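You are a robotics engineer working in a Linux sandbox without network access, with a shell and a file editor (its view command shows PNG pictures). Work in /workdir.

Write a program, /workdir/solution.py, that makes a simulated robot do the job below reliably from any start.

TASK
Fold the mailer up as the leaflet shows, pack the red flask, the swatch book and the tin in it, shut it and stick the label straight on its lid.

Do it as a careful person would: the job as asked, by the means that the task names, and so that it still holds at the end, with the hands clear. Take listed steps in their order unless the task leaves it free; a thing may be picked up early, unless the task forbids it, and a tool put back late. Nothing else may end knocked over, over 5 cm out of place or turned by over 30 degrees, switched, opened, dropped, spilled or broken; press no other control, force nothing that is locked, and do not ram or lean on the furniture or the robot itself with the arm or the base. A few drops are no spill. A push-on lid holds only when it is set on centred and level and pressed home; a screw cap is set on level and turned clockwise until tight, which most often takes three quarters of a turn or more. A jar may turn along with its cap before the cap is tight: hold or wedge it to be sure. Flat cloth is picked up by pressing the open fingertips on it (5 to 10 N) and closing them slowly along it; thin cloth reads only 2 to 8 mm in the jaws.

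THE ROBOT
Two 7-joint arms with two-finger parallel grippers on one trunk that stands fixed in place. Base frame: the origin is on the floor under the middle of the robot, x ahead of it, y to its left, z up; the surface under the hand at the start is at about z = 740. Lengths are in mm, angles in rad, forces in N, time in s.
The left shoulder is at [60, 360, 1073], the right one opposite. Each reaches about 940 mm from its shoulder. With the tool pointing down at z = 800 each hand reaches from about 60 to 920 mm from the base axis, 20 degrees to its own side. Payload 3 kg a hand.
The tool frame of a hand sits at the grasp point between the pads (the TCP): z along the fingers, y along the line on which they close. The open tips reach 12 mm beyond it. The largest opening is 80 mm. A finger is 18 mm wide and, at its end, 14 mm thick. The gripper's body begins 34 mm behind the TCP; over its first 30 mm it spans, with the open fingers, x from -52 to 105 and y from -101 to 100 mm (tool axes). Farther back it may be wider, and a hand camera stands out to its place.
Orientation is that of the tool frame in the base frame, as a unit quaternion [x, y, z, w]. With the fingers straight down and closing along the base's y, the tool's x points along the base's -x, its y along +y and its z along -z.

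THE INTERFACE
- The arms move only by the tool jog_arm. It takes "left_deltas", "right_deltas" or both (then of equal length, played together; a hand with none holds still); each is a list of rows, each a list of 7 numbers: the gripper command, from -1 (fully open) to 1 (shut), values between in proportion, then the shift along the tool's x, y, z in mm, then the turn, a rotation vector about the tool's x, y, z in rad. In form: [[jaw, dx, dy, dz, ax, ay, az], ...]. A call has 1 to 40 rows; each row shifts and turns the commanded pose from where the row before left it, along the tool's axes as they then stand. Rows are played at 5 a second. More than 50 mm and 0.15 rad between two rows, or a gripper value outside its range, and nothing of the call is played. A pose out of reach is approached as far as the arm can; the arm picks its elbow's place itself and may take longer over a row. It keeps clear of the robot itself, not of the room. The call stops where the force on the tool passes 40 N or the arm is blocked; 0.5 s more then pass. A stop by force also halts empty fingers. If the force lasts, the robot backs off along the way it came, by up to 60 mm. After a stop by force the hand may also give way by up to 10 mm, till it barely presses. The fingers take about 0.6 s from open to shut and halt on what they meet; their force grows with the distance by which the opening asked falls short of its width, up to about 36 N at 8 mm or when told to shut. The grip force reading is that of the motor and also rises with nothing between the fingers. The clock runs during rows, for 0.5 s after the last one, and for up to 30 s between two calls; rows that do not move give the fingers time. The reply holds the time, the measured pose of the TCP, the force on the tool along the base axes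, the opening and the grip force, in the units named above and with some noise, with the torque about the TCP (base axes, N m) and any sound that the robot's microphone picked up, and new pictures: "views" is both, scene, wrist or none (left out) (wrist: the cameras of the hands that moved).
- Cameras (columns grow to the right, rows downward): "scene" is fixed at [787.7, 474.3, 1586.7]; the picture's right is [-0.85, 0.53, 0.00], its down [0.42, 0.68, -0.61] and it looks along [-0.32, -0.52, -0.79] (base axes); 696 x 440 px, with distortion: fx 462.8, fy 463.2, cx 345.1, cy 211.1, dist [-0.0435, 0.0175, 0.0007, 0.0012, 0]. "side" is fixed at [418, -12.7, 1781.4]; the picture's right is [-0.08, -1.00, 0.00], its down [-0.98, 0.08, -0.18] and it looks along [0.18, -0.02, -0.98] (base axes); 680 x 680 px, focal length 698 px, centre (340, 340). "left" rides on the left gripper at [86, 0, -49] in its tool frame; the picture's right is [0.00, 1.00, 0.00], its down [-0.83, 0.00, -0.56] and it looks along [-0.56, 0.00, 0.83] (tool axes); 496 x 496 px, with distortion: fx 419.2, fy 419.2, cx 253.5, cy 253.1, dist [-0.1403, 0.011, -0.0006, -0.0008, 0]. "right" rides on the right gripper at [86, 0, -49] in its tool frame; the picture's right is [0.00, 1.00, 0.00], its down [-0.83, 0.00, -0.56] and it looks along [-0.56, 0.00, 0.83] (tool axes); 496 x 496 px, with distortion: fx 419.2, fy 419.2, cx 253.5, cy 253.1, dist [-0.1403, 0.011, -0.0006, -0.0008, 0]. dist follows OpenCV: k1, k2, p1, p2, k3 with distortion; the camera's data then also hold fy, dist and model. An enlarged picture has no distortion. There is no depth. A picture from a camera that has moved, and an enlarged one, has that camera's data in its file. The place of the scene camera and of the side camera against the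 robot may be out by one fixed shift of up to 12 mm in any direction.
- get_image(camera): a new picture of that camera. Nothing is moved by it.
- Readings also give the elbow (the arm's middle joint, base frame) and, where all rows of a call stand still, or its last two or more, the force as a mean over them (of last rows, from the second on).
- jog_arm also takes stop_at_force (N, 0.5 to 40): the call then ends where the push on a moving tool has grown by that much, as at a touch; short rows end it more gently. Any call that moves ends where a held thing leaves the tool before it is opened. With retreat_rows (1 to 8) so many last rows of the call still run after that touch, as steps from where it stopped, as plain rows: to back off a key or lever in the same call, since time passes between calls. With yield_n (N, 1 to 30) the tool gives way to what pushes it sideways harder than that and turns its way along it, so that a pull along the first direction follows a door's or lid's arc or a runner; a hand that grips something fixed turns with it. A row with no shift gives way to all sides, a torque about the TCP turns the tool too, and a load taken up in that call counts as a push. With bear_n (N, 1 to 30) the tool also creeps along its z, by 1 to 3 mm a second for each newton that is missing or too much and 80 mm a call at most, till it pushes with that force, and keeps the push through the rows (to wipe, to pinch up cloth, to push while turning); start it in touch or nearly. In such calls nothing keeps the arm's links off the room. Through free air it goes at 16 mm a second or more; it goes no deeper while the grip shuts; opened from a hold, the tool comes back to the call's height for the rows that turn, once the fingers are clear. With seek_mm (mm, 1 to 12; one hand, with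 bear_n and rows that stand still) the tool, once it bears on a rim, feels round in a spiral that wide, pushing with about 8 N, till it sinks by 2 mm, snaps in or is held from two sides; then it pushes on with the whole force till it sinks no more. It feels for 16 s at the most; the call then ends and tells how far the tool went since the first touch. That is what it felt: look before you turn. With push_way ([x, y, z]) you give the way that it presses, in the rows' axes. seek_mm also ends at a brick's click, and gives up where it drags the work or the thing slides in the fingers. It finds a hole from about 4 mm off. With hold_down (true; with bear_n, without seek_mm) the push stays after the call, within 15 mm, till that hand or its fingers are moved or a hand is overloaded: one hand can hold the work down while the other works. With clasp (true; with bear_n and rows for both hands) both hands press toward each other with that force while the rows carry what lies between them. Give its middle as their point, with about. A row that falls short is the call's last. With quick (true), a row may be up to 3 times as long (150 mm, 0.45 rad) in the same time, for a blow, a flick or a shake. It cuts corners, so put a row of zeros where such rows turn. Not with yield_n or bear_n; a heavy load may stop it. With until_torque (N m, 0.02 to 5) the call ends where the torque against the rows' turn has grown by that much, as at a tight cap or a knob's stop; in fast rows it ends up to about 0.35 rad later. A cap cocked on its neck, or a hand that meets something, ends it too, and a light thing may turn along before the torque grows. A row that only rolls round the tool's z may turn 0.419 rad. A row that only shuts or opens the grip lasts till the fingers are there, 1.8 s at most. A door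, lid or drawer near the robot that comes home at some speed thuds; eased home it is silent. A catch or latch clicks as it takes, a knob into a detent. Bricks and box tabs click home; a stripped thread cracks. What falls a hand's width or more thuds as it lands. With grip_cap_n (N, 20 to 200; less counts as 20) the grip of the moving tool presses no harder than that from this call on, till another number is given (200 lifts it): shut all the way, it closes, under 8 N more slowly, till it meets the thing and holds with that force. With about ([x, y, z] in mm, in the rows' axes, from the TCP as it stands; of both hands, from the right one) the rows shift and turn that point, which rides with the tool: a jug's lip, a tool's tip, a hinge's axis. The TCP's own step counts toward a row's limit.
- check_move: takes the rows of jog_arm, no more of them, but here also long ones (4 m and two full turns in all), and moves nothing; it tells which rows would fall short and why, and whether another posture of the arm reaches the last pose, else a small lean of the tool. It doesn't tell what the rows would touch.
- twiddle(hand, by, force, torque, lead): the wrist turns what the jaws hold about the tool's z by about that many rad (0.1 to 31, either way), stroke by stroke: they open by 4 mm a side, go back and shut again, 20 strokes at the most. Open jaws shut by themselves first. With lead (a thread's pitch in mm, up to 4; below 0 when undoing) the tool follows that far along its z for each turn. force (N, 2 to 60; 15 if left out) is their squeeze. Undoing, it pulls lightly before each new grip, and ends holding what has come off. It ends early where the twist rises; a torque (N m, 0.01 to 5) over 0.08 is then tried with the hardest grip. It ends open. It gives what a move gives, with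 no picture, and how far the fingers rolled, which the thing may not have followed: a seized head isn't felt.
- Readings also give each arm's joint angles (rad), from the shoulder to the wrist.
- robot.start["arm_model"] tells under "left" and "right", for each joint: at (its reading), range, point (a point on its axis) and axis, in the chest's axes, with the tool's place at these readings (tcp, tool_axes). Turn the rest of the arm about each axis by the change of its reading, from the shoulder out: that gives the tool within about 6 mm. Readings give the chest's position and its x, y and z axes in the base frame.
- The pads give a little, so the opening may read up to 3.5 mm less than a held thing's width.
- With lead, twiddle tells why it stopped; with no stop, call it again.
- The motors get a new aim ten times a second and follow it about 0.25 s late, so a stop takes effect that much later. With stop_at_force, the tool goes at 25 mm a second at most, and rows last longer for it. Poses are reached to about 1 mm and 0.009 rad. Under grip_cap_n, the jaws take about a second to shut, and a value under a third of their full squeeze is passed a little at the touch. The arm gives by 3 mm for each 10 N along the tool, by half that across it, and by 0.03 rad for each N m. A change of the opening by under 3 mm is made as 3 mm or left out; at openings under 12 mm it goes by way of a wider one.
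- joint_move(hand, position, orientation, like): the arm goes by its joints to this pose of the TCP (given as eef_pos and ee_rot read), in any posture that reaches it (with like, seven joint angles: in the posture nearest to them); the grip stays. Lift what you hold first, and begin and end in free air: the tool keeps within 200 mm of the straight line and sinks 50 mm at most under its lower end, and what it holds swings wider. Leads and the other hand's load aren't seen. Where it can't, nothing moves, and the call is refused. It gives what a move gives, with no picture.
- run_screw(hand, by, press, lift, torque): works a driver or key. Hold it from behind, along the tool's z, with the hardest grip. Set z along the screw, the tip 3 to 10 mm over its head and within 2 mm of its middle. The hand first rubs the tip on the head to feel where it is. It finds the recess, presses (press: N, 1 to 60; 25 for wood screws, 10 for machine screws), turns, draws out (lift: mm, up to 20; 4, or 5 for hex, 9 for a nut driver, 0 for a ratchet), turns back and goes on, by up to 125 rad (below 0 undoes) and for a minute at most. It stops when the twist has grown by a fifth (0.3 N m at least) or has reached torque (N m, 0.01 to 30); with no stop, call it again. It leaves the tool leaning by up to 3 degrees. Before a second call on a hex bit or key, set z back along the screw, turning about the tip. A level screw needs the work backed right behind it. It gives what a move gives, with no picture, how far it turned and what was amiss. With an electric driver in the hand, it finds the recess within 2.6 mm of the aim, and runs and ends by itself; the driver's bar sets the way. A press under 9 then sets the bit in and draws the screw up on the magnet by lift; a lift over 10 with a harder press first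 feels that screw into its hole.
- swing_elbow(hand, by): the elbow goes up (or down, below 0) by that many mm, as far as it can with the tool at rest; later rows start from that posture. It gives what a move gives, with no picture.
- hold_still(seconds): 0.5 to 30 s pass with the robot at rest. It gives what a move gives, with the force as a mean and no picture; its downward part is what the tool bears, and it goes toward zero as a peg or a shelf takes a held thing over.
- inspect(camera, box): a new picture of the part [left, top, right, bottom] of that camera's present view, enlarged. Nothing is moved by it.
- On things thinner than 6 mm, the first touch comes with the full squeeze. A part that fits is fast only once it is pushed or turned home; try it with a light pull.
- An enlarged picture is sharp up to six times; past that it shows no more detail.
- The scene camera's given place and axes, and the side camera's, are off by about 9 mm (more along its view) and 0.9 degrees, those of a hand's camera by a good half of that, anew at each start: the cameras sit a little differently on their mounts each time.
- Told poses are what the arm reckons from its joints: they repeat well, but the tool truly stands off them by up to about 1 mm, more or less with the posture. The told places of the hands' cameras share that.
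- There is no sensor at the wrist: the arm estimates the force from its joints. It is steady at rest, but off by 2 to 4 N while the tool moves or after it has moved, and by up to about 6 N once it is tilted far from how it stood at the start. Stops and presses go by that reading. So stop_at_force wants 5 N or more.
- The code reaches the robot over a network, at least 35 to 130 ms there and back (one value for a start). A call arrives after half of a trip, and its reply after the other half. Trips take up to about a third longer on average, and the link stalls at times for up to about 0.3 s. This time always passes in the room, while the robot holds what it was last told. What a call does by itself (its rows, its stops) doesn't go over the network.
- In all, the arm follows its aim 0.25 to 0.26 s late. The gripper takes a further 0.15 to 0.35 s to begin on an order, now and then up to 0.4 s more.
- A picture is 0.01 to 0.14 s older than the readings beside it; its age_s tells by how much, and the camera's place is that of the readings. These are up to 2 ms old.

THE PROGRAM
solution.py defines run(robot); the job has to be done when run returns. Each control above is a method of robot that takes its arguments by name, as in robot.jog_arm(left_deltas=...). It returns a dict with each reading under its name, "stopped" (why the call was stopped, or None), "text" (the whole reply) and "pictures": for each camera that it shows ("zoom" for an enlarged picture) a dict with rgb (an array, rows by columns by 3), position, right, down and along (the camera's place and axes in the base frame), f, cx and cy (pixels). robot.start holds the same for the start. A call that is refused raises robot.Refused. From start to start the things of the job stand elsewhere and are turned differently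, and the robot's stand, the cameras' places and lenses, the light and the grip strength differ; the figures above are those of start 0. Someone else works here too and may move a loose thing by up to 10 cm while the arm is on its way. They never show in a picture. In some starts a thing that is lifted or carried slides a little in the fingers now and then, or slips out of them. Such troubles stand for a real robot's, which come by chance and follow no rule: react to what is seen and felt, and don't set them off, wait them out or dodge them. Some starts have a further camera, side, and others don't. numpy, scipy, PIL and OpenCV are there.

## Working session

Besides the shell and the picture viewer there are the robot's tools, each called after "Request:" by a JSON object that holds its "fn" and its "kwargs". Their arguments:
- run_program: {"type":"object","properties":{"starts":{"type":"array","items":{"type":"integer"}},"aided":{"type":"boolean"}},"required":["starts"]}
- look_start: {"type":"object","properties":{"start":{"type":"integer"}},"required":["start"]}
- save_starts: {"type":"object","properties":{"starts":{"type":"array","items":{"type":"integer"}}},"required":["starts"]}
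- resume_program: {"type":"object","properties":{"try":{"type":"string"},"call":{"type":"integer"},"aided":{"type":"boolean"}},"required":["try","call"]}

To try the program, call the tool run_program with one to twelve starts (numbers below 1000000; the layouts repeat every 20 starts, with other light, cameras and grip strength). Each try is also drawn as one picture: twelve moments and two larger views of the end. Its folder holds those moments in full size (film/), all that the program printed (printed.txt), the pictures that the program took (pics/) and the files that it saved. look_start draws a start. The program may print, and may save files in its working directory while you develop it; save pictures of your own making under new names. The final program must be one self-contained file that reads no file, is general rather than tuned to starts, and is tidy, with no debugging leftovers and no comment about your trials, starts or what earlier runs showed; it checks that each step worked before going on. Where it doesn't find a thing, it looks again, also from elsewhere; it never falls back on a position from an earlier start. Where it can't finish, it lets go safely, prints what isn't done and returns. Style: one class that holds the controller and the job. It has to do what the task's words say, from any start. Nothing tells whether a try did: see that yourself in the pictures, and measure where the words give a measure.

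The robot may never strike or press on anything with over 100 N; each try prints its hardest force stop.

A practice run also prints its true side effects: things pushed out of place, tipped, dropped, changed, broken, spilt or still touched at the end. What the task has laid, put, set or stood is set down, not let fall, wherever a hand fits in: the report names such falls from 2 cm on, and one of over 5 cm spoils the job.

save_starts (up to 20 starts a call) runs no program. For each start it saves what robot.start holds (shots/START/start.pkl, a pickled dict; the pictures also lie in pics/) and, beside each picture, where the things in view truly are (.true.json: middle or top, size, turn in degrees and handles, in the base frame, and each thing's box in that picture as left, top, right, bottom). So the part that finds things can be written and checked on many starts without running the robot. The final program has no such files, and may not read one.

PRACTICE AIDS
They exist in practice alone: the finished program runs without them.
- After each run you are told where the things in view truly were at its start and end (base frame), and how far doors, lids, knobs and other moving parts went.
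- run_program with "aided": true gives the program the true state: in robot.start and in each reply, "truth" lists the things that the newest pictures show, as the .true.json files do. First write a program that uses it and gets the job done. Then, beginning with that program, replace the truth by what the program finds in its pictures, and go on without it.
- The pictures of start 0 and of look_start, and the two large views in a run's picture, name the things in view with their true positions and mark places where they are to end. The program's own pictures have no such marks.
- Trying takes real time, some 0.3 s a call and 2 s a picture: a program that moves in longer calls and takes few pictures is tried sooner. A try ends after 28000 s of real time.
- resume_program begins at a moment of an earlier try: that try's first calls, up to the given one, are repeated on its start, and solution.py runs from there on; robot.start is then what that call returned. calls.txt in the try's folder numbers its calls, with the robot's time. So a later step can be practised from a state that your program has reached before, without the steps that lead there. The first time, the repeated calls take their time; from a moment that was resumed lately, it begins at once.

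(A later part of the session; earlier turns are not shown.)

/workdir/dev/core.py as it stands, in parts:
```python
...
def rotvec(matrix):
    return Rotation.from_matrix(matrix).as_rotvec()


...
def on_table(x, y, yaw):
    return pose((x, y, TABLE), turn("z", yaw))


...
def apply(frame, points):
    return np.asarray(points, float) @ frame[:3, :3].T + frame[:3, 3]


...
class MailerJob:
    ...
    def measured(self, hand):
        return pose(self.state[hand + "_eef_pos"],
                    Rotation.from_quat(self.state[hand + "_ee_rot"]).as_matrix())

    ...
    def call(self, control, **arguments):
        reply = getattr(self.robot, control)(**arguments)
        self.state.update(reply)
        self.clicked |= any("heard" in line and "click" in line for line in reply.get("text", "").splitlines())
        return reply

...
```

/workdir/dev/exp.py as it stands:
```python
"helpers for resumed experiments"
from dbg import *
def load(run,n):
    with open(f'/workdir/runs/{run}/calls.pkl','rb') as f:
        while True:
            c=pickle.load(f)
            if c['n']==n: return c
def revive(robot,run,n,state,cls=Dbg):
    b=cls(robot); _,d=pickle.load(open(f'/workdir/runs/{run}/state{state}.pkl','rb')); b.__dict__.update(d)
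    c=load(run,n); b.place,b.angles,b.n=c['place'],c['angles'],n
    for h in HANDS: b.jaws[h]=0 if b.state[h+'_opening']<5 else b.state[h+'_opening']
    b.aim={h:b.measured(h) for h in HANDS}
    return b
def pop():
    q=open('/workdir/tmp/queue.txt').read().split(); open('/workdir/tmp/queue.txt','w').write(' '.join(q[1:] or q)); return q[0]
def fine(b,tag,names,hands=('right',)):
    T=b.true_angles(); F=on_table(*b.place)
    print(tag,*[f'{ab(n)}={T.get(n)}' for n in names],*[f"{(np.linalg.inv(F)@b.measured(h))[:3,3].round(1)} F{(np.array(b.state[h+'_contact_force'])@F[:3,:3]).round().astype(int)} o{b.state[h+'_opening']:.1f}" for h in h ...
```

Request:
{"fn": "resume_program", "kwargs": {"try": "109_start40", "call": 77, "aided": true}}

```text
start 40: the program ran to its end; ended at 156 s after 26 calls; force stops 1, the hardest at 40 N; side effects: proof box is still touched; proof box front is still touched; picture: runs/110_start40/film.png
truly, at the start (base frame, mm): mailer middle [556.0, -63.0, 742.0], turned -123.0 degrees; red flask middle [471.0, 275.0, 749.0], turned 169.0 degrees; mailer inside top [560.0, -66.0, 743.0], turned -123.0 degrees; swatch book middle [657.0, 255.0, 748.0], turned 120.0 degrees; tin middle [552.0, 272.0, 749.0], turned 171.0 degrees; label middle [671.0, -326.0, 815.0], turned -122.0 degrees; mailer right outer wall middle [491.0, -165.0, 742.0], turned to 0.0 degrees (shut 90.0, open 0.0); mailer right back ear middle [564.0, -205.0, 742.0], turned to -0.0 degrees (shut 90.0, open 0.0); mailer right wall top middle [474.0, -191.0, 742.0], turned to -0.0 degrees (shut 90.0, open 0.0); mailer right inner wall middle [458.0, -217.0, 742.0], turned to 0.0 degrees (shut 90.0, open 0.0); mailer right front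 ear middle [425.0, -115.0, 742.0], turned to -0.0 degrees (shut 90.0, open 0.0); mailer back wall middle [627.0, -109.0, 742.0], turned to -0.1 degrees (shut 90.0, open 0.0); mailer right lid wing middle [642.0, -240.0, 742.0], turned to 0.0 degrees (shut 90.0, open 0.0); mailer front wall middle [486.0, -18.0, 742.0], turned to -0.0 degrees (shut 90.0, open 0.0); mailer lid middle [696.0, -154.0, 742.0], turned to 0.0 degrees (shut 90.0, open 0.0); mailer left front ear middle [549.0, 78.0, 742.0], turned to -0.0 degrees (shut 90.0, open 0.0)
truly, at the end (base frame, mm): mailer middle [564.0, -65.0, 741.0], turned -123.0 degrees; red flask middle [471.0, 275.0, 749.0], turned 169.0 degrees; mailer inside top [568.0, -68.0, 743.0], turned -123.0 degrees; swatch book middle [657.0, 255.0, 748.0], turned 120.0 degrees; tin middle [552.0, 272.0, 749.0], turned 171.0 degrees; label middle [671.0, -326.0, 815.0], turned -122.0 degrees; mailer back wall middle [635.0, -111.0, 741.0], turned to 0.0 degrees (shut 90.0, open 0.0); mailer front wall middle [534.0, -46.0, 760.0], turned to 137.7 degrees (shut 90.0, open 0.0); mailer left back ear middle [696.0, -14.0, 742.0], turned to 0.1 degrees (shut 90.0, open 0.0); mailer left front ear middle [594.0, 52.0, 761.0], turned to -5.0 degrees (shut 90.0, open 0.0); mailer left outer wall middle [630.0, 36.0, 742.0], turned to 0.2 degrees (shut 90.0, open 0.0); mailer lid middle [704.0, -156.0, 742.0], turned to 0.1 degrees (shut 90.0, open 0.0); mailer left wall top middle [646.0, 62.0, 742.0], turned to -0.0 degrees (shut 90.0, open 0.0); mailer left lid wing middle [760.0, -70.0, 742.0], turned to 0.0 degrees (shut 90.0, open 0.0); mailer right back ear middle [572.0, -207.0, 742.0], turned to 0.0 degrees (shut 90.0, open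 0.0); mailer right front ear middle [470.0, -141.0, 761.0], turned to -5.0 degrees (shut 90.0, open 0.0)
truly, parts that move: mailer right outer wall turns from 90 (shut) to 0 (open) degrees: 0 at the start, 0 to 1.1 on the way, 0.5 at the end; mailer right back ear turns from 90 (shut) to 0 (open) degrees: -0 at the start, -0 to -0 on the way, 0 at the end; mailer right wall top turns from 90 (shut) to 0 (open) degrees: -0 at the start, -0 to -0 on the way, -0 at the end; mailer right inner wall turns from 90 (shut) to 0 (open) degrees: 0 at the start, 0 to 0 on the way, -0 at the end; mailer right front ear turns from 90 (shut) to 0 (open) degrees: -0 at the start, -5 to -0 on the way, -5 at the end; mailer back wall turns from 90 (shut) to 0 (open) degrees: -0.1 at the start, -0.1 to 2 on the way, 0 at the end; mailer right lid wing turns from 90 (shut) to 0 (open) degrees: 0 at the start, 0 to 0 on the way, -0 at the end; mailer front wall turns from 90 (shut) to 0 (open) degrees: -0 at the start, -0 to 137.7 on the way, 137.7 at the end
.9  17.6] F[ 6  1 20] o80.0 
40 [-1.3  2.   2. ] t0 fr=42.4 ba=0.1 [ -28.2 -148.    43.9] F[-2 -8  2] o79.0 [-29.8  48.1  17.6] F[ 6  2 20] o80.0 
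45 [-1.3  2.   1. ] t0 fr=46.7 ba=0.0 [ -28.2 -144.6   46.7] F[-2 -9  4] o79.0 [-29.9  48.5  17.5] F[ 5  2 20] o80.0 
50 [-0.5  2.5  1. ] t0 fr=51.9 ba=0.0 [ -28.3 -141.    49.7] F[-3 -8  5] o79.0 [-30.   48.6  17.5] F[ 5  3 20] o80.0 
55 [-0.5  2.5  1. ] t0 fr=57.7 ba=0.0 [ -28.2 -136.8   52.8] F[-3 -8  6] o79.0 [-30.   48.6  17.5] F[ 5  3 19] o80.0 
60 [-0.5  2.5  1. ] t0 fr=62.4 ba=0.0 [ -28.3 -132.7   54.8] F[-1 -8  7] o79.0 [-30.   48.6  17.5] F[ 5  3 20] o80.0 
65 [-0.5  2.5  1. ] t0 fr=68.2 ba=0.0 [ -28.2 -128.2   57.1] F[-1 -7  7] o79.2 [-30.   48.6  17.5] F[ 6  3 20] o80.0 
70 [-0.5  2.5  1. ] t0 fr=72.7 ba=0.0 [ -28.2 -124.7   57.5] F[-1 -7  7] o79.3 [-30.   48.7  17.5] F[ 5  2 20] o80.0 
75 [-0.5  2.5  1. ] t0 fr=77.5 ba=0.0 [ -28.  -120.5   57.3] F[-1 -5  5] o79.5 [-30.   48.7  17.5] F[ 5  2 20] o80.0 
80 [-0.5  2.5  1. ] t0 fr=81.5 ba=0.0 [ -28.2 -116.9   57.6] F[-1 -4  5] o79.5 [-30.   48.7  17.5] F[ 5  3 20] o80.0 
85 [-0.5  2.5  1. ] t0 fr=86.0 ba=0.0 [ -28.3 -112.8   57.1] F[-2 -4  5] o79.6 [-30.   48.7  17.5] F[ 5  2 20] o80.0 
90 [-0.5  2.5  1. ] t0 fr=90.2 ba=0.0 [ -28.4 -109.5   56.3] F[-1 -3  4] o79.6 [-30.   48.7  17.5] F[ 5  2 20] o80.0 
95 [-0.5  2.5  1. ] t0 fr=94.3 ba=0.0 [ -28.3 -106.1   56.7] F[-1 -4  4] o79.5 [-30.   48.7  17.5] F[ 5  2 20] o80.0 
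100 [-0.5  2.5  1. ] t0 fr=99.2 ba=0.0 [ -28.5 -102.4   56. ] F[ 0 -4  5] o79.6 [-30.   48.7  17.5] F[ 5  3 19] o80.0 
105 [-0.5  2.5  1. ] t0 fr=104.3 ba=0.0 [-28.3 -98.6  55.6] F[-1 -4  7] o79.6 [-30.   48.7  17.5] F[ 5  3 19] o80.0 
110 [-0.5  2.5  1. ] t0 fr=109.5 ba=0.0 [-28.3 -95.4  54.6] F[-1 -3  4] o79.6 [-30.   48.7  17.5] F[ 5  2 20] o80.0 
115 [-1.3  2.   1. ] t0 fr=114.6 ba=0.0 [-28.1 -91.8  53. ] F[ 1 -3  5] o79.6 [-30.   48.7  17.5] F[ 5  2 20] o80.0 
120 [-1.3  2.   1. ] t0 fr=119.8 ba=0.0 [-28.4 -88.5  51.6] F[-1 -2  4] o79.6 [-30.   48.7  17.5] F[ 5  2 20] o80.0 
125 [-1.3  2.   1. ] t0 fr=124.6 ba=0.0 [-28.5 -85.5  49.9] F[-1 -3  4] o79.6 [-30.   48.7  17.5] F[ 5  2 20] o80.0 
130 [-1.3  2.   1. ] t0 fr=130.0 ba=0.0 [-28.5 -82.4  47.4] F[ 0 -2  5] o79.8 [-30.   48.7  17.5] F[ 5  3 20] o80.0 
135 [-1.3  2.   1. ] t0 fr=134.6 ba=0.0 [-28.3 -79.9  45.3] F[ 0 -3  5] o79.6 [-30.   48.7  17.5] F[ 5  2 20] o80.0 
140 [-1.3  2.   1. ] t0 fr=137.6 ba=0.0 [-28.3 -77.9  43.4] F[-1 -6  7] o79.3 [-30.   48.7  17.5] F[ 5  3 20] o80.0
```

```bash
cd /workdir; head -12 runs/110_start40/printed.txt; cat runs/110_start40/log.txt
```

```text
15 [-0.8  1.1  1. ] t0 fr=21.8 ba=0.1 [ -28.3 -159.7   26.8] F[-2 -6  1] o79.3 [-29.6  47.1  17.8] F[ 7  0 21] o80.0 
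20 [-0.8  1.1  2. ] t0 fr=26.0 ba=0.1 [ -28.5 -158.1   30.8] F[-2 -5  0] o79.5 [-29.7  47.4  17.8] F[ 6  0 20] o80.0 
25 [-0.8  1.1  2. ] t0 fr=29.9 ba=0.1 [ -28.4 -155.8   34.3] F[-1 -8  2] o79.2 [-29.8  47.6  17.8] F[ 6  1 20] o80.0 
30 [-0.8  1.1  2. ] t0 fr=34.2 ba=0.1 [ -28.1 -153.6   37.8] F[ 0 -7  1] o79.2 [-29.7  47.7  17.6] F[ 6  1 20] o80.0 
35 [-0.8  1.1  2. ] t0 fr=38.2 ba=0.1 [ -28.3 -151.    41. ] F[-1 -9  2] o79.0 [-29.7  47.9  17.6] F[ 6  1 20] o80.0 
40 [-1.3  2.   2. ] t0 fr=42.4 ba=0.1 [ -28.2 -148.    43.9] F[-2 -8  2] o79.0 [-29.8  48.1  17.6] F[ 6  2 20] o80.0 
45 [-1.3  2.   1. ] t0 fr=46.7 ba=0.0 [ -28.2 -144.6   46.7] F[-2 -9  4] o79.0 [-29.9  48.5  17.5] F[ 5  2 20] o80.0 
50 [-0.5  2.5  1. ] t0 fr=51.9 ba=0.0 [ -28.3 -141.    49.7] F[-3 -8  5] o79.0 [-30.   48.6  17.5] F[ 5  3 20] o80.0 
55 [-0.5  2.5  1. ] t0 fr=57.7 ba=0.0 [ -28.2 -136.8   52.8] F[-3 -8  6] o79.0 [-30.   48.6  17.5] F[ 5  3 19] o80.0 
60 [-0.5  2.5  1. ] t0 fr=62.4 ba=0.0 [ -28.3 -132.7   54.8] F[-1 -8  7] o79.0 [-30.   48.6  17.5] F[ 5  3 20] o80.0 
65 [-0.5  2.5  1. ] t0 fr=68.2 ba=0.0 [ -28.2 -128.2   57.1] F[-1 -7  7] o79.2 [-30.   48.6  17.5] F[ 6  3 20] o80.0 
70 [-0.5  2.5  1. ] t0 fr=72.7 ba=0.0 [ -28.2 -124.7   57.5] F[-1 -7  7] o79.3 [-30.   48.7  17.5] F[ 5  2 20] o80.0 
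```

```bash
cd /workdir; cat > tmp/st.py <<'E'
import re,glob,sys,collections
lo=int(sys.argv[1]); n=collections.Counter()
for d in sorted(glob.glob('/workdir/runs/*_start*'),key=lambda d:int(d.split('/')[-1].split('_')[0])):
    run=int(d.split('/')[-1].split('_')[0])
    if run<lo: continue
    try: L=open(d+'/log.txt').read(); T={int(l[1:l.index(']')]):l for l in open(d+'/trace.txt') if l[0]=='['}
    except Exception: continue
    for s in set(re.findall(r'^== (\d+)',L,re.M)): n[int(s)]+=1
    for m in re.finditer(r'!!\[(\d+)\] (.*)',L):
        if 'left the tool' in m[2]: continue
        t=T.get(int(m[1]),'').split(); print(d.split('/')[-1],m[1],t[2] if t else '',m[2][11:70])
print(sorted(n.items()))
E
python tmp/st.py 90
```

```text
091_start7 164 fold_ear:1537 row 19 (left hand): the force on the tool passed its limit 
091_start19 148 fold_ear:1537 row 20 (left hand): the force on the tool passed its limit 
093_start19 148 l:[-208 row 4 (left hand): the force on the tool passed its limit a
094_start19 233 latch:1605 row 3 (right hand): the force on the tool passed its limit 
101_start16 370 bend_wing:1672 row 5 (right hand): the force on the tool passed its limit 
101_start16 392 bend_wing:1672 row 5 (right hand): the force on the tool passed its limit 
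101_start12 621 lay_label:1800 row 9 (right hand): the force on the tool passed its limit 
101_start12 633 lay_label:1798 row 3 (right hand): the force on the tool passed its limit 
101_start17 113 feel:837 row 2 (left hand): the force on the tool passed its limit a
101_start17 382 bend_wing:1672 row 5 (right hand): the force on the tool passed its limit 
101_start17 404 bend_wing:1672 row 5 (right hand): the force on the tool passed its limit 
101_start3 517 shut:1734 row 12 (right hand): the force on the tool passed its limit
101_start3 545 shut:1734 row 12 (right hand): the force on the tool passed its limit
101_start9 368 bend_wing:1672 row 5 (right hand): the force on the tool passed its limit 
101_start9 390 bend_wing:1672 row 5 (right hand): the force on the tool passed its limit 
107_start29 452 pick_up:1324 row 4 (left hand): the force on the tool passed its limit a
107_start21 129 fold_back:1596 row 12 (right hand): the arm was blocked (hand on something
107_start21 171 fold_back:1595 row 4 (left hand): the force on the tool passed its limit a
107_start34 51 fold_front:1495 row 3 (right hand): the force on the tool passed its limit 
109_start41 303 roll_in:1694 row 3 (right hand): the force on the tool passed its limit 
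109_start43 69 fold_front:1514 row 2 (right hand): the force on the tool passed its limit 
109_start40 52 fold_front:1509 row 4 (right hand): the force on the tool passed its limit 
109_start40 78 fold_front:1511 row 9 (right hand): the force on the tool passed its limit 
109_start57 566 peel_label:1903 row 14 (left hand): the force on the tool passed its limit 
[(0, 51), (1, 44), (2, 40), (3, 38), (4, 38), (5, 33), (6, 33), (7, 33), (8, 30), (9, 30), (10, 30), (11, 29), (12, 28), (13, 33), (14, 12), (15, 11)]
```

```bash
cd /workdir; cat > solution.py <<'E'
import sys; sys.path.insert(0,'/workdir/dev')
from exp import *
def run(robot):
    b=revive(robot,'109_start40',77,1)
    rows=load('109_start40',78)['args']['left_deltas']
    k=int(pop())
    for part in (rows[:k],rows[k:k+2],rows[k+2:k+4]):
        r=b.call('jog_arm',left_deltas=part)
        m=b.known['mailer']
        fine(b,f"{r['stopped']} {apply(np.linalg.inv(on_table(*b.place)),m['centre']).round(1)} t{m['tilt']}",['front','back'],HANDS)
        print(r['right_torque'],r['left_torque'],(np.linalg.inv(b.aim['right'])@b.measured('right'))[:3,3],rotvec((np.linalg.inv(b.aim['right'])@b.measured('right'))[:3,:3])*57)
        if r['stopped']: print(r['text'][:1200]); break
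E
echo 7 26 > tmp/queue.txt
```

```text
(no output)
```

Request:
{"fn": "resume_program", "kwargs": {"try": "109_start40", "call": 77, "aided": true}}

```text
start 40: the program ran to its end; ended at 140 s after 3 calls; force stops 0; side effects: proof box is still touched; proof box front is still touched; picture: runs/111_start40/film.png
truly, at the start (base frame, mm): mailer middle [556.0, -63.0, 742.0], turned -123.0 degrees; red flask middle [471.0, 275.0, 749.0], turned 169.0 degrees; mailer inside top [560.0, -66.0, 743.0], turned -123.0 degrees; swatch book middle [657.0, 255.0, 748.0], turned 120.0 degrees; tin middle [552.0, 272.0, 749.0], turned 171.0 degrees; label middle [671.0, -326.0, 815.0], turned -122.0 degrees; mailer right outer wall middle [491.0, -165.0, 742.0], turned to 0.0 degrees (shut 90.0, open 0.0); mailer right back ear middle [564.0, -205.0, 742.0], turned to -0.0 degrees (shut 90.0, open 0.0); mailer right wall top middle [474.0, -191.0, 742.0], turned to -0.0 degrees (shut 90.0, open 0.0); mailer right inner wall middle [458.0, -217.0, 742.0], turned to 0.0 degrees (shut 90.0, open 0.0); mailer right front ear middle [425.0, -115.0, 742.0], turned to -0.0 degrees (shut 90.0, open 0.0); mailer back wall middle [627.0, -109.0, 742.0], turned to -0.1 degrees (shut 90.0, open 0.0); mailer right lid wing middle [642.0, -240.0, 742.0], turned to 0.0 degrees (shut 90.0, open 0.0); mailer front wall middle [486.0, -18.0, 742.0], turned to -0.0 degrees (shut 90.0, open 0.0); mailer lid middle [696.0, -154.0, 742.0], turned to 0.0 degrees (shut 90.0, open 0.0); mailer left front ear middle [549.0, 78.0, 742.0], turned to -0.0 degrees (shut 90.0, open 0.0)
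truly, at the end (base frame, mm): mailer middle [564.0, -65.0, 741.0], turned -123.0 degrees; red flask middle [471.0, 275.0, 749.0], turned 169.0 degrees; mailer inside top [567.0, -67.0, 743.0], turned -123.0 degrees; swatch book middle [657.0, 255.0, 748.0], turned 120.0 degrees; tin middle [552.0, 272.0, 749.0], turned 171.0 degrees; label middle [671.0, -326.0, 815.0], turned -122.0 degrees; mailer back wall middle [634.0, -111.0, 742.0], turned to 0.2 degrees (shut 90.0, open 0.0); mailer front wall middle [507.0, -29.0, 767.0], turned to 67.0 degrees (shut 90.0, open 0.0); mailer left back ear middle [695.0, -13.0, 742.0], turned to 0.1 degrees (shut 90.0, open 0.0); mailer left outer wall middle [629.0, 37.0, 742.0], turned to 0.7 degrees (shut 90.0, open 0.0); mailer left front ear middle [570.0, 67.0, 766.0], turned to -0.0 degrees (shut 90.0, open 0.0); mailer lid middle [704.0, -155.0, 742.0], turned to 0.1 degrees (shut 90.0, open 0.0); mailer left wall top middle [646.0, 63.0, 742.0], turned to -0.0 degrees (shut 90.0, open 0.0); mailer left lid wing middle [760.0, -70.0, 742.0], turned to 0.0 degrees (shut 90.0, open 0.0); mailer right back ear middle [571.0, -206.0, 742.0], turned to 0.0 degrees (shut 90.0, open 0.0); mailer right outer wall middle [498.0, -167.0, 742.0], turned to 0.5 degrees (shut 90.0, open 0.0)
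truly, parts that move: mailer right outer wall turns from 90 (shut) to 0 (open) degrees: 0 at the start, 0 to 0.5 on the way, 0.5 at the end; mailer right back ear turns from 90 (shut) to 0 (open) degrees: -0 at the start, -0 to -0 on the way, 0 at the end; mailer right wall top turns from 90 (shut) to 0 (open) degrees: -0 at the start, -0 to -0 on the way, -0 at the end; mailer right inner wall turns from 90 (shut) to 0 (open) degrees: 0 at the start, 0 to 0 on the way, 0 at the end; mailer right front ear turns from 90 (shut) to 0 (open) degrees: -0 at the start, -0 to -0 on the way, -0 at the end; mailer back wall turns from 90 (shut) to 0 (open) degrees: -0.1 at the start, -0.1 to 0.3 on the way, 0.2 at the end; mailer right lid wing turns from 90 (shut) to 0 (open) degrees: 0 at the start, 0 to 0 on the way, 0 at the end; mailer front wall turns from 90 (shut) to 0 (open) degrees: -0 at the start, -0 to 67 on the way, 67 at the end
None [-0.8  1.1  2. ] t0 fr=46.5 ba=0.3 [ -28.3 -145.7   46.4] F[-3 -8  1] o79.2 [-29.6  47.7  17.8] F[ 6  1 20] o80.0 
[0.12, -0.23, 0.09] [-0.05, 0.15, -0.46] [ 1.1 -0.5 -0.6] [-0.2  0.  -0.2]
None [-1.3  2.   1. ] t0 fr=56.2 ba=0.2 [ -28.3 -138.7   51.9] F[-2 -8  5] o79.0 [-29.7  47.9  17.8] F[ 6  2 20] o80.0 
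[0.12, -0.22, 0.05] [-0.14, -0.01, -0.36] [ 1.3 -0.5 -0.7] [-0.  -0.  -0.1]
None [-1.3  2.   1. ] t0 fr=66.9 ba=0.2 [ -28.3 -129.7   56.6] F[-1 -9  9] o79.0 [-29.7  48.   17.8] F[ 6  2 20] o80.0 
[0.13, -0.25, 0.04] [-0.4, -0.31, -0.19] [ 1.4 -0.5 -0.8] [ 0.   0.1 -0.1]
```

Request:
{"fn": "resume_program", "kwargs": {"try": "109_start40", "call": 77, "aided": true}}

```text
start 40: the program crashed; ended at 143 s after 3 calls; force stops 0; side effects: proof box is still touched; proof box front is still touched; picture: runs/112_start40/film.png
truly, at the start (base frame, mm): mailer middle [556.0, -63.0, 742.0], turned -123.0 degrees; red flask middle [471.0, 275.0, 749.0], turned 169.0 degrees; mailer inside top [560.0, -66.0, 743.0], turned -123.0 degrees; swatch book middle [657.0, 255.0, 748.0], turned 120.0 degrees; tin middle [552.0, 272.0, 749.0], turned 171.0 degrees; label middle [671.0, -326.0, 815.0], turned -122.0 degrees; mailer right outer wall middle [491.0, -165.0, 742.0], turned to 0.0 degrees (shut 90.0, open 0.0); mailer right back ear middle [564.0, -205.0, 742.0], turned to -0.0 degrees (shut 90.0, open 0.0); mailer right wall top middle [474.0, -191.0, 742.0], turned to -0.0 degrees (shut 90.0, open 0.0); mailer right inner wall middle [458.0, -217.0, 742.0], turned to 0.0 degrees (shut 90.0, open 0.0); mailer right front ear middle [425.0, -115.0, 742.0], turned to -0.0 degrees (shut 90.0, open 0.0); mailer back wall middle [627.0, -109.0, 742.0], turned to -0.1 degrees (shut 90.0, open 0.0); mailer right lid wing middle [642.0, -240.0, 742.0], turned to 0.0 degrees (shut 90.0, open 0.0); mailer front wall middle [486.0, -18.0, 742.0], turned to -0.0 degrees (shut 90.0, open 0.0); mailer lid middle [696.0, -154.0, 742.0], turned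 to 0.0 degrees (shut 90.0, open 0.0); mailer left front ear middle [549.0, 78.0, 742.0], turned to -0.0 degrees (shut 90.0, open 0.0)
truly, at the end (base frame, mm): mailer middle [564.0, -65.0, 741.0], turned -123.0 degrees; red flask middle [471.0, 275.0, 749.0], turned 169.0 degrees; mailer inside top [567.0, -67.0, 743.0], turned -123.0 degrees; swatch book middle [657.0, 255.0, 748.0], turned 120.0 degrees; tin middle [552.0, 272.0, 749.0], turned 171.0 degrees; label middle [671.0, -326.0, 815.0], turned -122.0 degrees; mailer back wall middle [634.0, -111.0, 742.0], turned to 0.2 degrees (shut 90.0, open 0.0); mailer front wall middle [533.0, -45.0, 760.0], turned to 137.4 degrees (shut 90.0, open 0.0); mailer left back ear middle [695.0, -13.0, 742.0], turned to 0.1 degrees (shut 90.0, open 0.0); mailer left front ear middle [593.0, 52.0, 761.0], turned to -5.4 degrees (shut 90.0, open 0.0); mailer left outer wall middle [629.0, 37.0, 742.0], turned to 0.2 degrees (shut 90.0, open 0.0); mailer lid middle [704.0, -155.0, 742.0], turned to 0.1 degrees (shut 90.0, open 0.0); mailer left wall top middle [646.0, 63.0, 742.0], turned to -0.0 degrees (shut 90.0, open 0.0); mailer left lid wing middle [760.0, -70.0, 742.0], turned to 0.0 degrees (shut 90.0, open 0.0); mailer right back ear middle [571.0, -206.0, 742.0], turned to 0.0 degrees (shut 90.0, open 0.0); mailer right front ear middle [469.0, -141.0, 761.0], turned to -5.4 degrees (shut 90.0, open 0.0)
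truly, parts that move: mailer right outer wall turns from 90 (shut) to 0 (open) degrees: 0 at the start, 0 to 0.5 on the way, 0.5 at the end; mailer right back ear turns from 90 (shut) to 0 (open) degrees: -0 at the start, -0 to -0 on the way, 0 at the end; mailer right wall top turns from 90 (shut) to 0 (open) degrees: -0 at the start, -0 to -0 on the way, -0 at the end; mailer right inner wall turns from 90 (shut) to 0 (open) degrees: 0 at the start, 0 to 0 on the way, 0 at the end; mailer right front ear turns from 90 (shut) to 0 (open) degrees: -0 at the start, -5.4 to -0 on the way, -5.4 at the end; mailer back wall turns from 90 (shut) to 0 (open) degrees: -0.1 at the start, -0.1 to 0.2 on the way, 0.2 at the end; mailer right lid wing turns from 90 (shut) to 0 (open) degrees: 0 at the start, 0 to 0 on the way, 0 at the end; mailer front wall turns from 90 (shut) to 0 (open) degrees: -0 at the start, -0 to 137.4 on the way, 137.4 at the end
None [-1.3  2.   1. ] t0 fr=136.7 ba=0.2 [-28.4 -78.6  43.8] F[-1 -4  8] o79.5 [-29.8  48.   17.8] F[ 5  2 20] o80.0 
[0.09, -0.26, 0.14] [-0.3, -0.09, -0.1] [ 1.3 -0.6 -0.7] [-0.2  0.  -0.2]
None [-1.3  2.   1. ] t0 fr=137.4 ba=0.2 [-28.4 -78.3  43.5] F[-1 -3  7] o79.6 [-29.8  48.   17.8] F[ 5  2 20] o80.0 
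[0.08, -0.24, 0.12] [-0.31, -0.08, -0.11] [ 1.3 -0.6 -0.7] [-0.  -0.  -0.1]
Traceback (most recent call last):
  File "solution.py", line 8, in run
    r=b.call('jog_arm',left_deltas=part)
  File "/workdir/dev/dbg.py", line 15, in call
    try: r=super().call(control,**k); s.n+=1
           ~~~~~~~~~~~~^^^^^^^^^^^^^
  File "/workdir/dev/core.py", line 752, in call
    reply = getattr(self.robot, control)(**arguments)
Refused: the rows must be a list of 1 to 40 entries
```

```bash
cd /workdir; grep -h -B1 -A1 "  low" runs/109_start*/log.txt | grep spot | awk '{$1=$1};1' | cut -c1-90 | paste - - | cut -c1-170; grep -h -B6 "TROUBLE the tin\|TROUBLE stopped in row 18" runs/109_start4[12]/log.txt | cut -c1-150
```

```text
spot[172] tin 0.85 [572. 221.5 0. ] [0. 0.5]	spot[174] tin 0.74 [572.5 221.5 0. ] [0.5 0.5]
spot[433] red flask 0.81 [381. 248.5 276.5] [0. 1.5]	spot[435] red flask 0.72 [376.5 248. 276.5] [-4.5 1. ]
spot[464] swatch book 0.73 [418. 427.5 87.5] [-1. 0.5]	spot[466] swatch book 0.64 [417.5 427.5 87. ] [-1.5 0.5]
spot[500] tin 0.84 [705. 330.5 0. ] [-1. 0.5]	spot[502] tin 0.73 [705. 331. 0.] [-1. 1.]
spot[531] tin 0.87 [497. 250.5 0. ] [-1. 0.5]	spot[533] tin 0.79 [497.5 250.5 0. ] [-0.5 0.5]
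spot[24] red flask 0.81 [494. 132. 63.] [ 2. -2.]	spot[26] red flask 0.76 [488. 135. 62.5] [-4. 1.]
spot[84] tin 0.83 [306. 136. 0.] [ 0. -1.]	spot[86] tin 0.81 [306. 136. 0.] [ 0. -1.]
spot[408] red flask 0.84 [504.5 345. 90. ] [-0.5 0. ]	spot[410] red flask 0.74 [499. 345. 90.] [-6. 0.]
spot[439] swatch book 0.73 [478.5 262.5 59.5] [ 0.5 -0.5]	spot[441] swatch book 0.59 [478.5 262.5 59.5] [ 0.5 -0.5]
spot[475] tin 0.85 [599. 404.5 0. ] [ 0. -0.5]	spot[477] tin 0.18 [564. 373.5 0. ] [-26. 30.5]
spot[496] tin 0.79 [607.5 371. 0. ] [ 0.5 -0. ]	spot[498] tin 0.72 [608. 371.5 0. ] [1. 0.5]
spot[24] red flask 0.83 [394. 158. 132.] [ 1. -1.]	spot[26] red flask 0.75 [389.5 154. 132. ] [-3.5 -5. ]
spot[209] tin 0.84 [550.5 255.5 0. ] [ 0.5 -1.5]	spot[211] tin 0.73 [551. 255.5 0. ] [ 1. -1.5]
spot[452] red flask 0.82 [433.5 229. 91.5] [ 1.5 -1. ]	spot[454] red flask 0.75 [427. 229. 91.5] [-5. -1.]
spot[483] swatch book 0.74 [437. 348.5 163.5] [ 0. -0.5]	spot[485] swatch book 0.51 [428.5 323. 163. ] [ -8.5 -26. ]
spot[519] tin 0.83 [495. 314. 0.] [ 0. -1.]	spot[521] tin 0.72 [496.5 314. 0. ] [ 1.5 -1. ]
spot[70] swatch book 0.81 [513.5 73.5 155.5] [ 0.5 -1.5]	spot[72] swatch book 0.72 [514. 74. 155.5] [ 1. -1.]
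spot[148] tin 0.82 [393.5 127.5 0. ] [-0.5 -0.5]	spot[150] tin 0.75 [394. 127. 0.] [ 0. -1.]
spot[319] swatch book 0.81 [533.5 253.5 90. ] [-0.5 -1.5]	spot[321] swatch book 0.75 [533. 253.5 90. ] [-1. -1.5]
spot[342] swatch book 0.75 [526.5 316. 86.5] [-0.5 -2. ]	spot[344] swatch book 0.67 [526.5 316.5 86.5] [-0.5 -1.5]
spot[495] red flask 0.78 [440. 214.5 283. ] [3. 1.5]	spot[497] red flask 0.6 [444.5 215.5 283. ] [7.5 2.5]
spot[526] swatch book 0.75 [532.5 313.5 90. ] [-0.5 -1.5]	spot[528] swatch book 0.67 [531.5 313. 90. ] [-1.5 -2. ]
spot[562] tin 0.83 [445. 313.5 0. ] [-1. -1.5]	spot[564] tin 0.73 [445.5 313.5 0. ] [-0.5 -1.5]
spot[68] red flask 0.85 [307.5 224. 256. ] [0.5 0. ]	spot[70] red flask 0.78 [306.5 224. 256. ] [-0.5 0. ]
spot[184] swatch book 0.83 [574. 287.5 158.5] [0. 0.5]	spot[186] swatch book 0.72 [574. 287.5 158.5] [0. 0.5]
spot[419] red flask 0.84 [462. 419. 270.] [ 1. -1.]	spot[421] red flask 0.73 [457.5 419.5 270. ] [-3.5 -0.5]
spot[450] swatch book 0.8 [611. 300. 90.] [-1. 0.]	spot[452] swatch book 0.71 [610.5 300. 90. ] [-1.5 0. ]
spot[486] tin 0.79 [411. 366. 0.] [0. 0.]	spot[488] tin 0.71 [411. 367. 0.] [0. 1.]
spot[24] tin 0.85 [599.5 242.5 0. ] [0.5 0.5]	spot[26] tin 0.77 [600. 242.5 0. ] [1. 0.5]
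spot[39] red flask 0.85 [461.5 174. 166.5] [0.5 1. ]	spot[41] red flask 0.76 [460.5 170.5 166.5] [-0.5 -2.5]
spot[198] tin 0.86 [650. 300. 0.] [0. 0.]	spot[200] tin 0.76 [650.5 300.5 0. ] [0.5 0.5]
spot[213] red flask 0.83 [451.5 232. 90. ] [0.5 0. ]	spot[215] red flask 0.74 [445.5 232. 90. ] [-5.5 0. ]
spot[451] red flask 0.84 [451. 330.5 90. ] [0. 0.5]	spot[453] red flask 0.74 [445. 330.5 90. ] [-6. 0.5]
spot[482] swatch book 0.74 [682. 218.5 158. ] [ 0. -0.5]	spot[484] swatch book 0.46 [682. 217.5 158. ] [ 0. -1.5]
spot[518] tin 0.85 [679.5 330.5 0. ] [-0.5 0.5]	spot[520] tin 0.76 [680. 330. 0.] [0. 0.]
spot[167] swatch book 0.74 [499.5 355. 77. ] [-1.5 1. ]	spot[169] swatch book 0.63 [499. 355. 77.] [-2. 1.]
spot[410] red flask 0.83 [389. 490.5 263. ] [0. 0.5]	spot[412] red flask 0.76 [389. 490.5 263.5] [0. 0.5]
spot[441] swatch book 0.81 [644. 345. 90.] [0. 1.]	spot[443] swatch book 0.68 [643.5 344.5 90. ] [-0.5 0.5]
spot[477] tin 0.85 [328. 326.5 0. ] [-1. -0.5]	spot[479] tin 0.8 [328.5 327. 0. ] [-0.5 0. ]
spot[492] tin 0.84 [434. 420. 0.] [-1. 1.]	spot[494] tin 0.75 [434. 419.5 0. ] [-1. 0.5]
spot[71] red flask 0.82 [577. 165.5 282. ] [-1. -3.5]	spot[73] red flask 0.72 [573. 164.5 282. ] [-5. -4.5]
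spot[185] red flask 0.8 [617.5 175. 270. ] [3.5 1. ]	spot[187] red flask 0.64 [624. 175. 270.] [10. 1.]
spot[413] red flask 0.81 [655.9 201. 60.5] [-3.1 -1. ]	spot[415] red flask 0.71 [650.9 203.5 60.5] [-8.1 1.5]
spot[444] swatch book 0.76 [381.5 299.5 17.5] [ 3.5 -3.5]	spot[446] swatch book 0.61 [382. 298.5 18. ] [ 4. -4.5]
spot[459] swatch book 0.63 [464. 403. 90.] [-2. -2.]	spot[461] swatch book 0.44 [462. 403. 90.] [-4. -2.]
spot[495] tin 0.86 [630.5 288.5 0. ] [-2.5 -2.5]	spot[497] tin 0.76 [629. 288. 0.] [-4. -3.]
spot[69] red flask 0.83 [508.5 311.5 192.5] [-0.5 -0.5]	spot[71] red flask 0.72 [508. 313. 192.] [-1. 1.]
spot[84] tin 0.88 [400. 291.5 0. ] [0. 0.5]	spot[86] tin 0.82 [399.5 291.5 0. ] [-0.5 0.5]
spot[419] red flask 0.83 [657.5 420. 90. ] [-1.5 0. ]	spot[421] red flask 0.72 [652.5 420. 90. ] [-6.5 0. ]
spot[450] swatch book 0.68 [511. 444. 175.] [-1. 1.]	spot[452] swatch book 0.42 [511. 444. 175.] [-1. 1.]
spot[486] tin 0.84 [433.5 419. 0. ] [-1.5 0. ]	spot[488] tin 0.74 [433.5 419. 0. ] [-1.5 0. ]
spot[69] red flask 0.83 [539. 256.5 266.5] [ 1. -0.5]	spot[71] red flask 0.71 [535. 256.5 266.5] [-3. -0.5]
spot[401] red flask 0.83 [596. 285. 270.] [1. 0.]	spot[403] red flask 0.72 [591.5 284.5 270. ] [-3.5 -0.5]
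spot[432] swatch book 0.7 [333. 378.5 152.5] [-1. -1.5]	spot[434] swatch book 0.58 [332.5 378.5 152.5] [-1.5 -1.5]
spot[447] swatch book 0.7 [445.5 435. 90. ] [-0.5 0. ]	spot[449] swatch book 0.57 [445.5 435. 90. ] [-0.5 0. ]
spot[483] tin 0.84 [549. 364. 0.] [0. 0.]	spot[485] tin 0.74 [549.5 364. 0. ] [0.5 0. ]
spot[388] red flask 0.81 [392.5 251.5 31.5] [ 0.5 -1.5]	spot[390] red flask 0.74 [389. 257. 31.5] [-3. 4.]
spot[419] swatch book 0.72 [706.5 216. 13.5] [-0.5 -2. ]	spot[421] swatch book 0.49 [706.5 216. 13.5] [-0.5 -2. ]
spot[455] tin 0.85 [562. 369.5 0. ] [ 0. -1.5]	spot[457] tin 0.75 [562.5 369.5 0. ] [ 0.5 -1.5]
== 11 packing the tin (call 491, t=1005, 03:26)
[495] t=1011 look q=0.99 lt-6 ll+5 | rl=91 rt=88 rwa=90 rbe=90 rfe=90 lwi=94 tu=71 rwi=96 li=-15 ba=91 fr=90 lbe=90 lwa=90 lt=90 ll=89 lfe=90 err [-0.
  spot[500] tin 0.84 [705.  330.5   0. ] [-1.   0.5]
  low tin
  spot[502] tin 0.73 [705. 331.   0.] [-1.  1.]
  !![506] stopped in row 18 (left hand): the held thing left the tool; the commanded pose is now the measured one
[506] t=1032 TROUBLE stopped in row 18 (left hand): the held thing left the tool; the commanded pose  l:[-250   75   46] F[-1  2  2] o4 | rl=91 rt=88 
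--
  spot[466] swatch book 0.64 [471.4 -61.2  86.5] [-0.6  1.8]
== 11 packing the tin (call 466, t=968, 03:25)
[470] t=974 look q=0.97 ll+5 lt-6 | rwi=95 rbe=90 rl=91 rt=88 tu=71 li=-14 rwa=90 ba=91 ll=89 lbe=90 lwa=90 lwi=95 lt=91 fr=90 rfe=90 lfe=90 err [-0.8
  spot[475] tin 0.85 [599.  404.5   0. ] [ 0.  -0.5]
  low tin
  spot[477] tin 0.18 [564.  373.5   0. ] [-26.   30.5]
[479] t=986 TROUBLE the tin isn't in the fingers l:[-425  106   30] F[ 2 -3 25] o0 | rwi=95 rbe=90 rl=91 rt=88 tu=71 li=-14 rwa=90 ba=91 ll=89 lbe=90 
```

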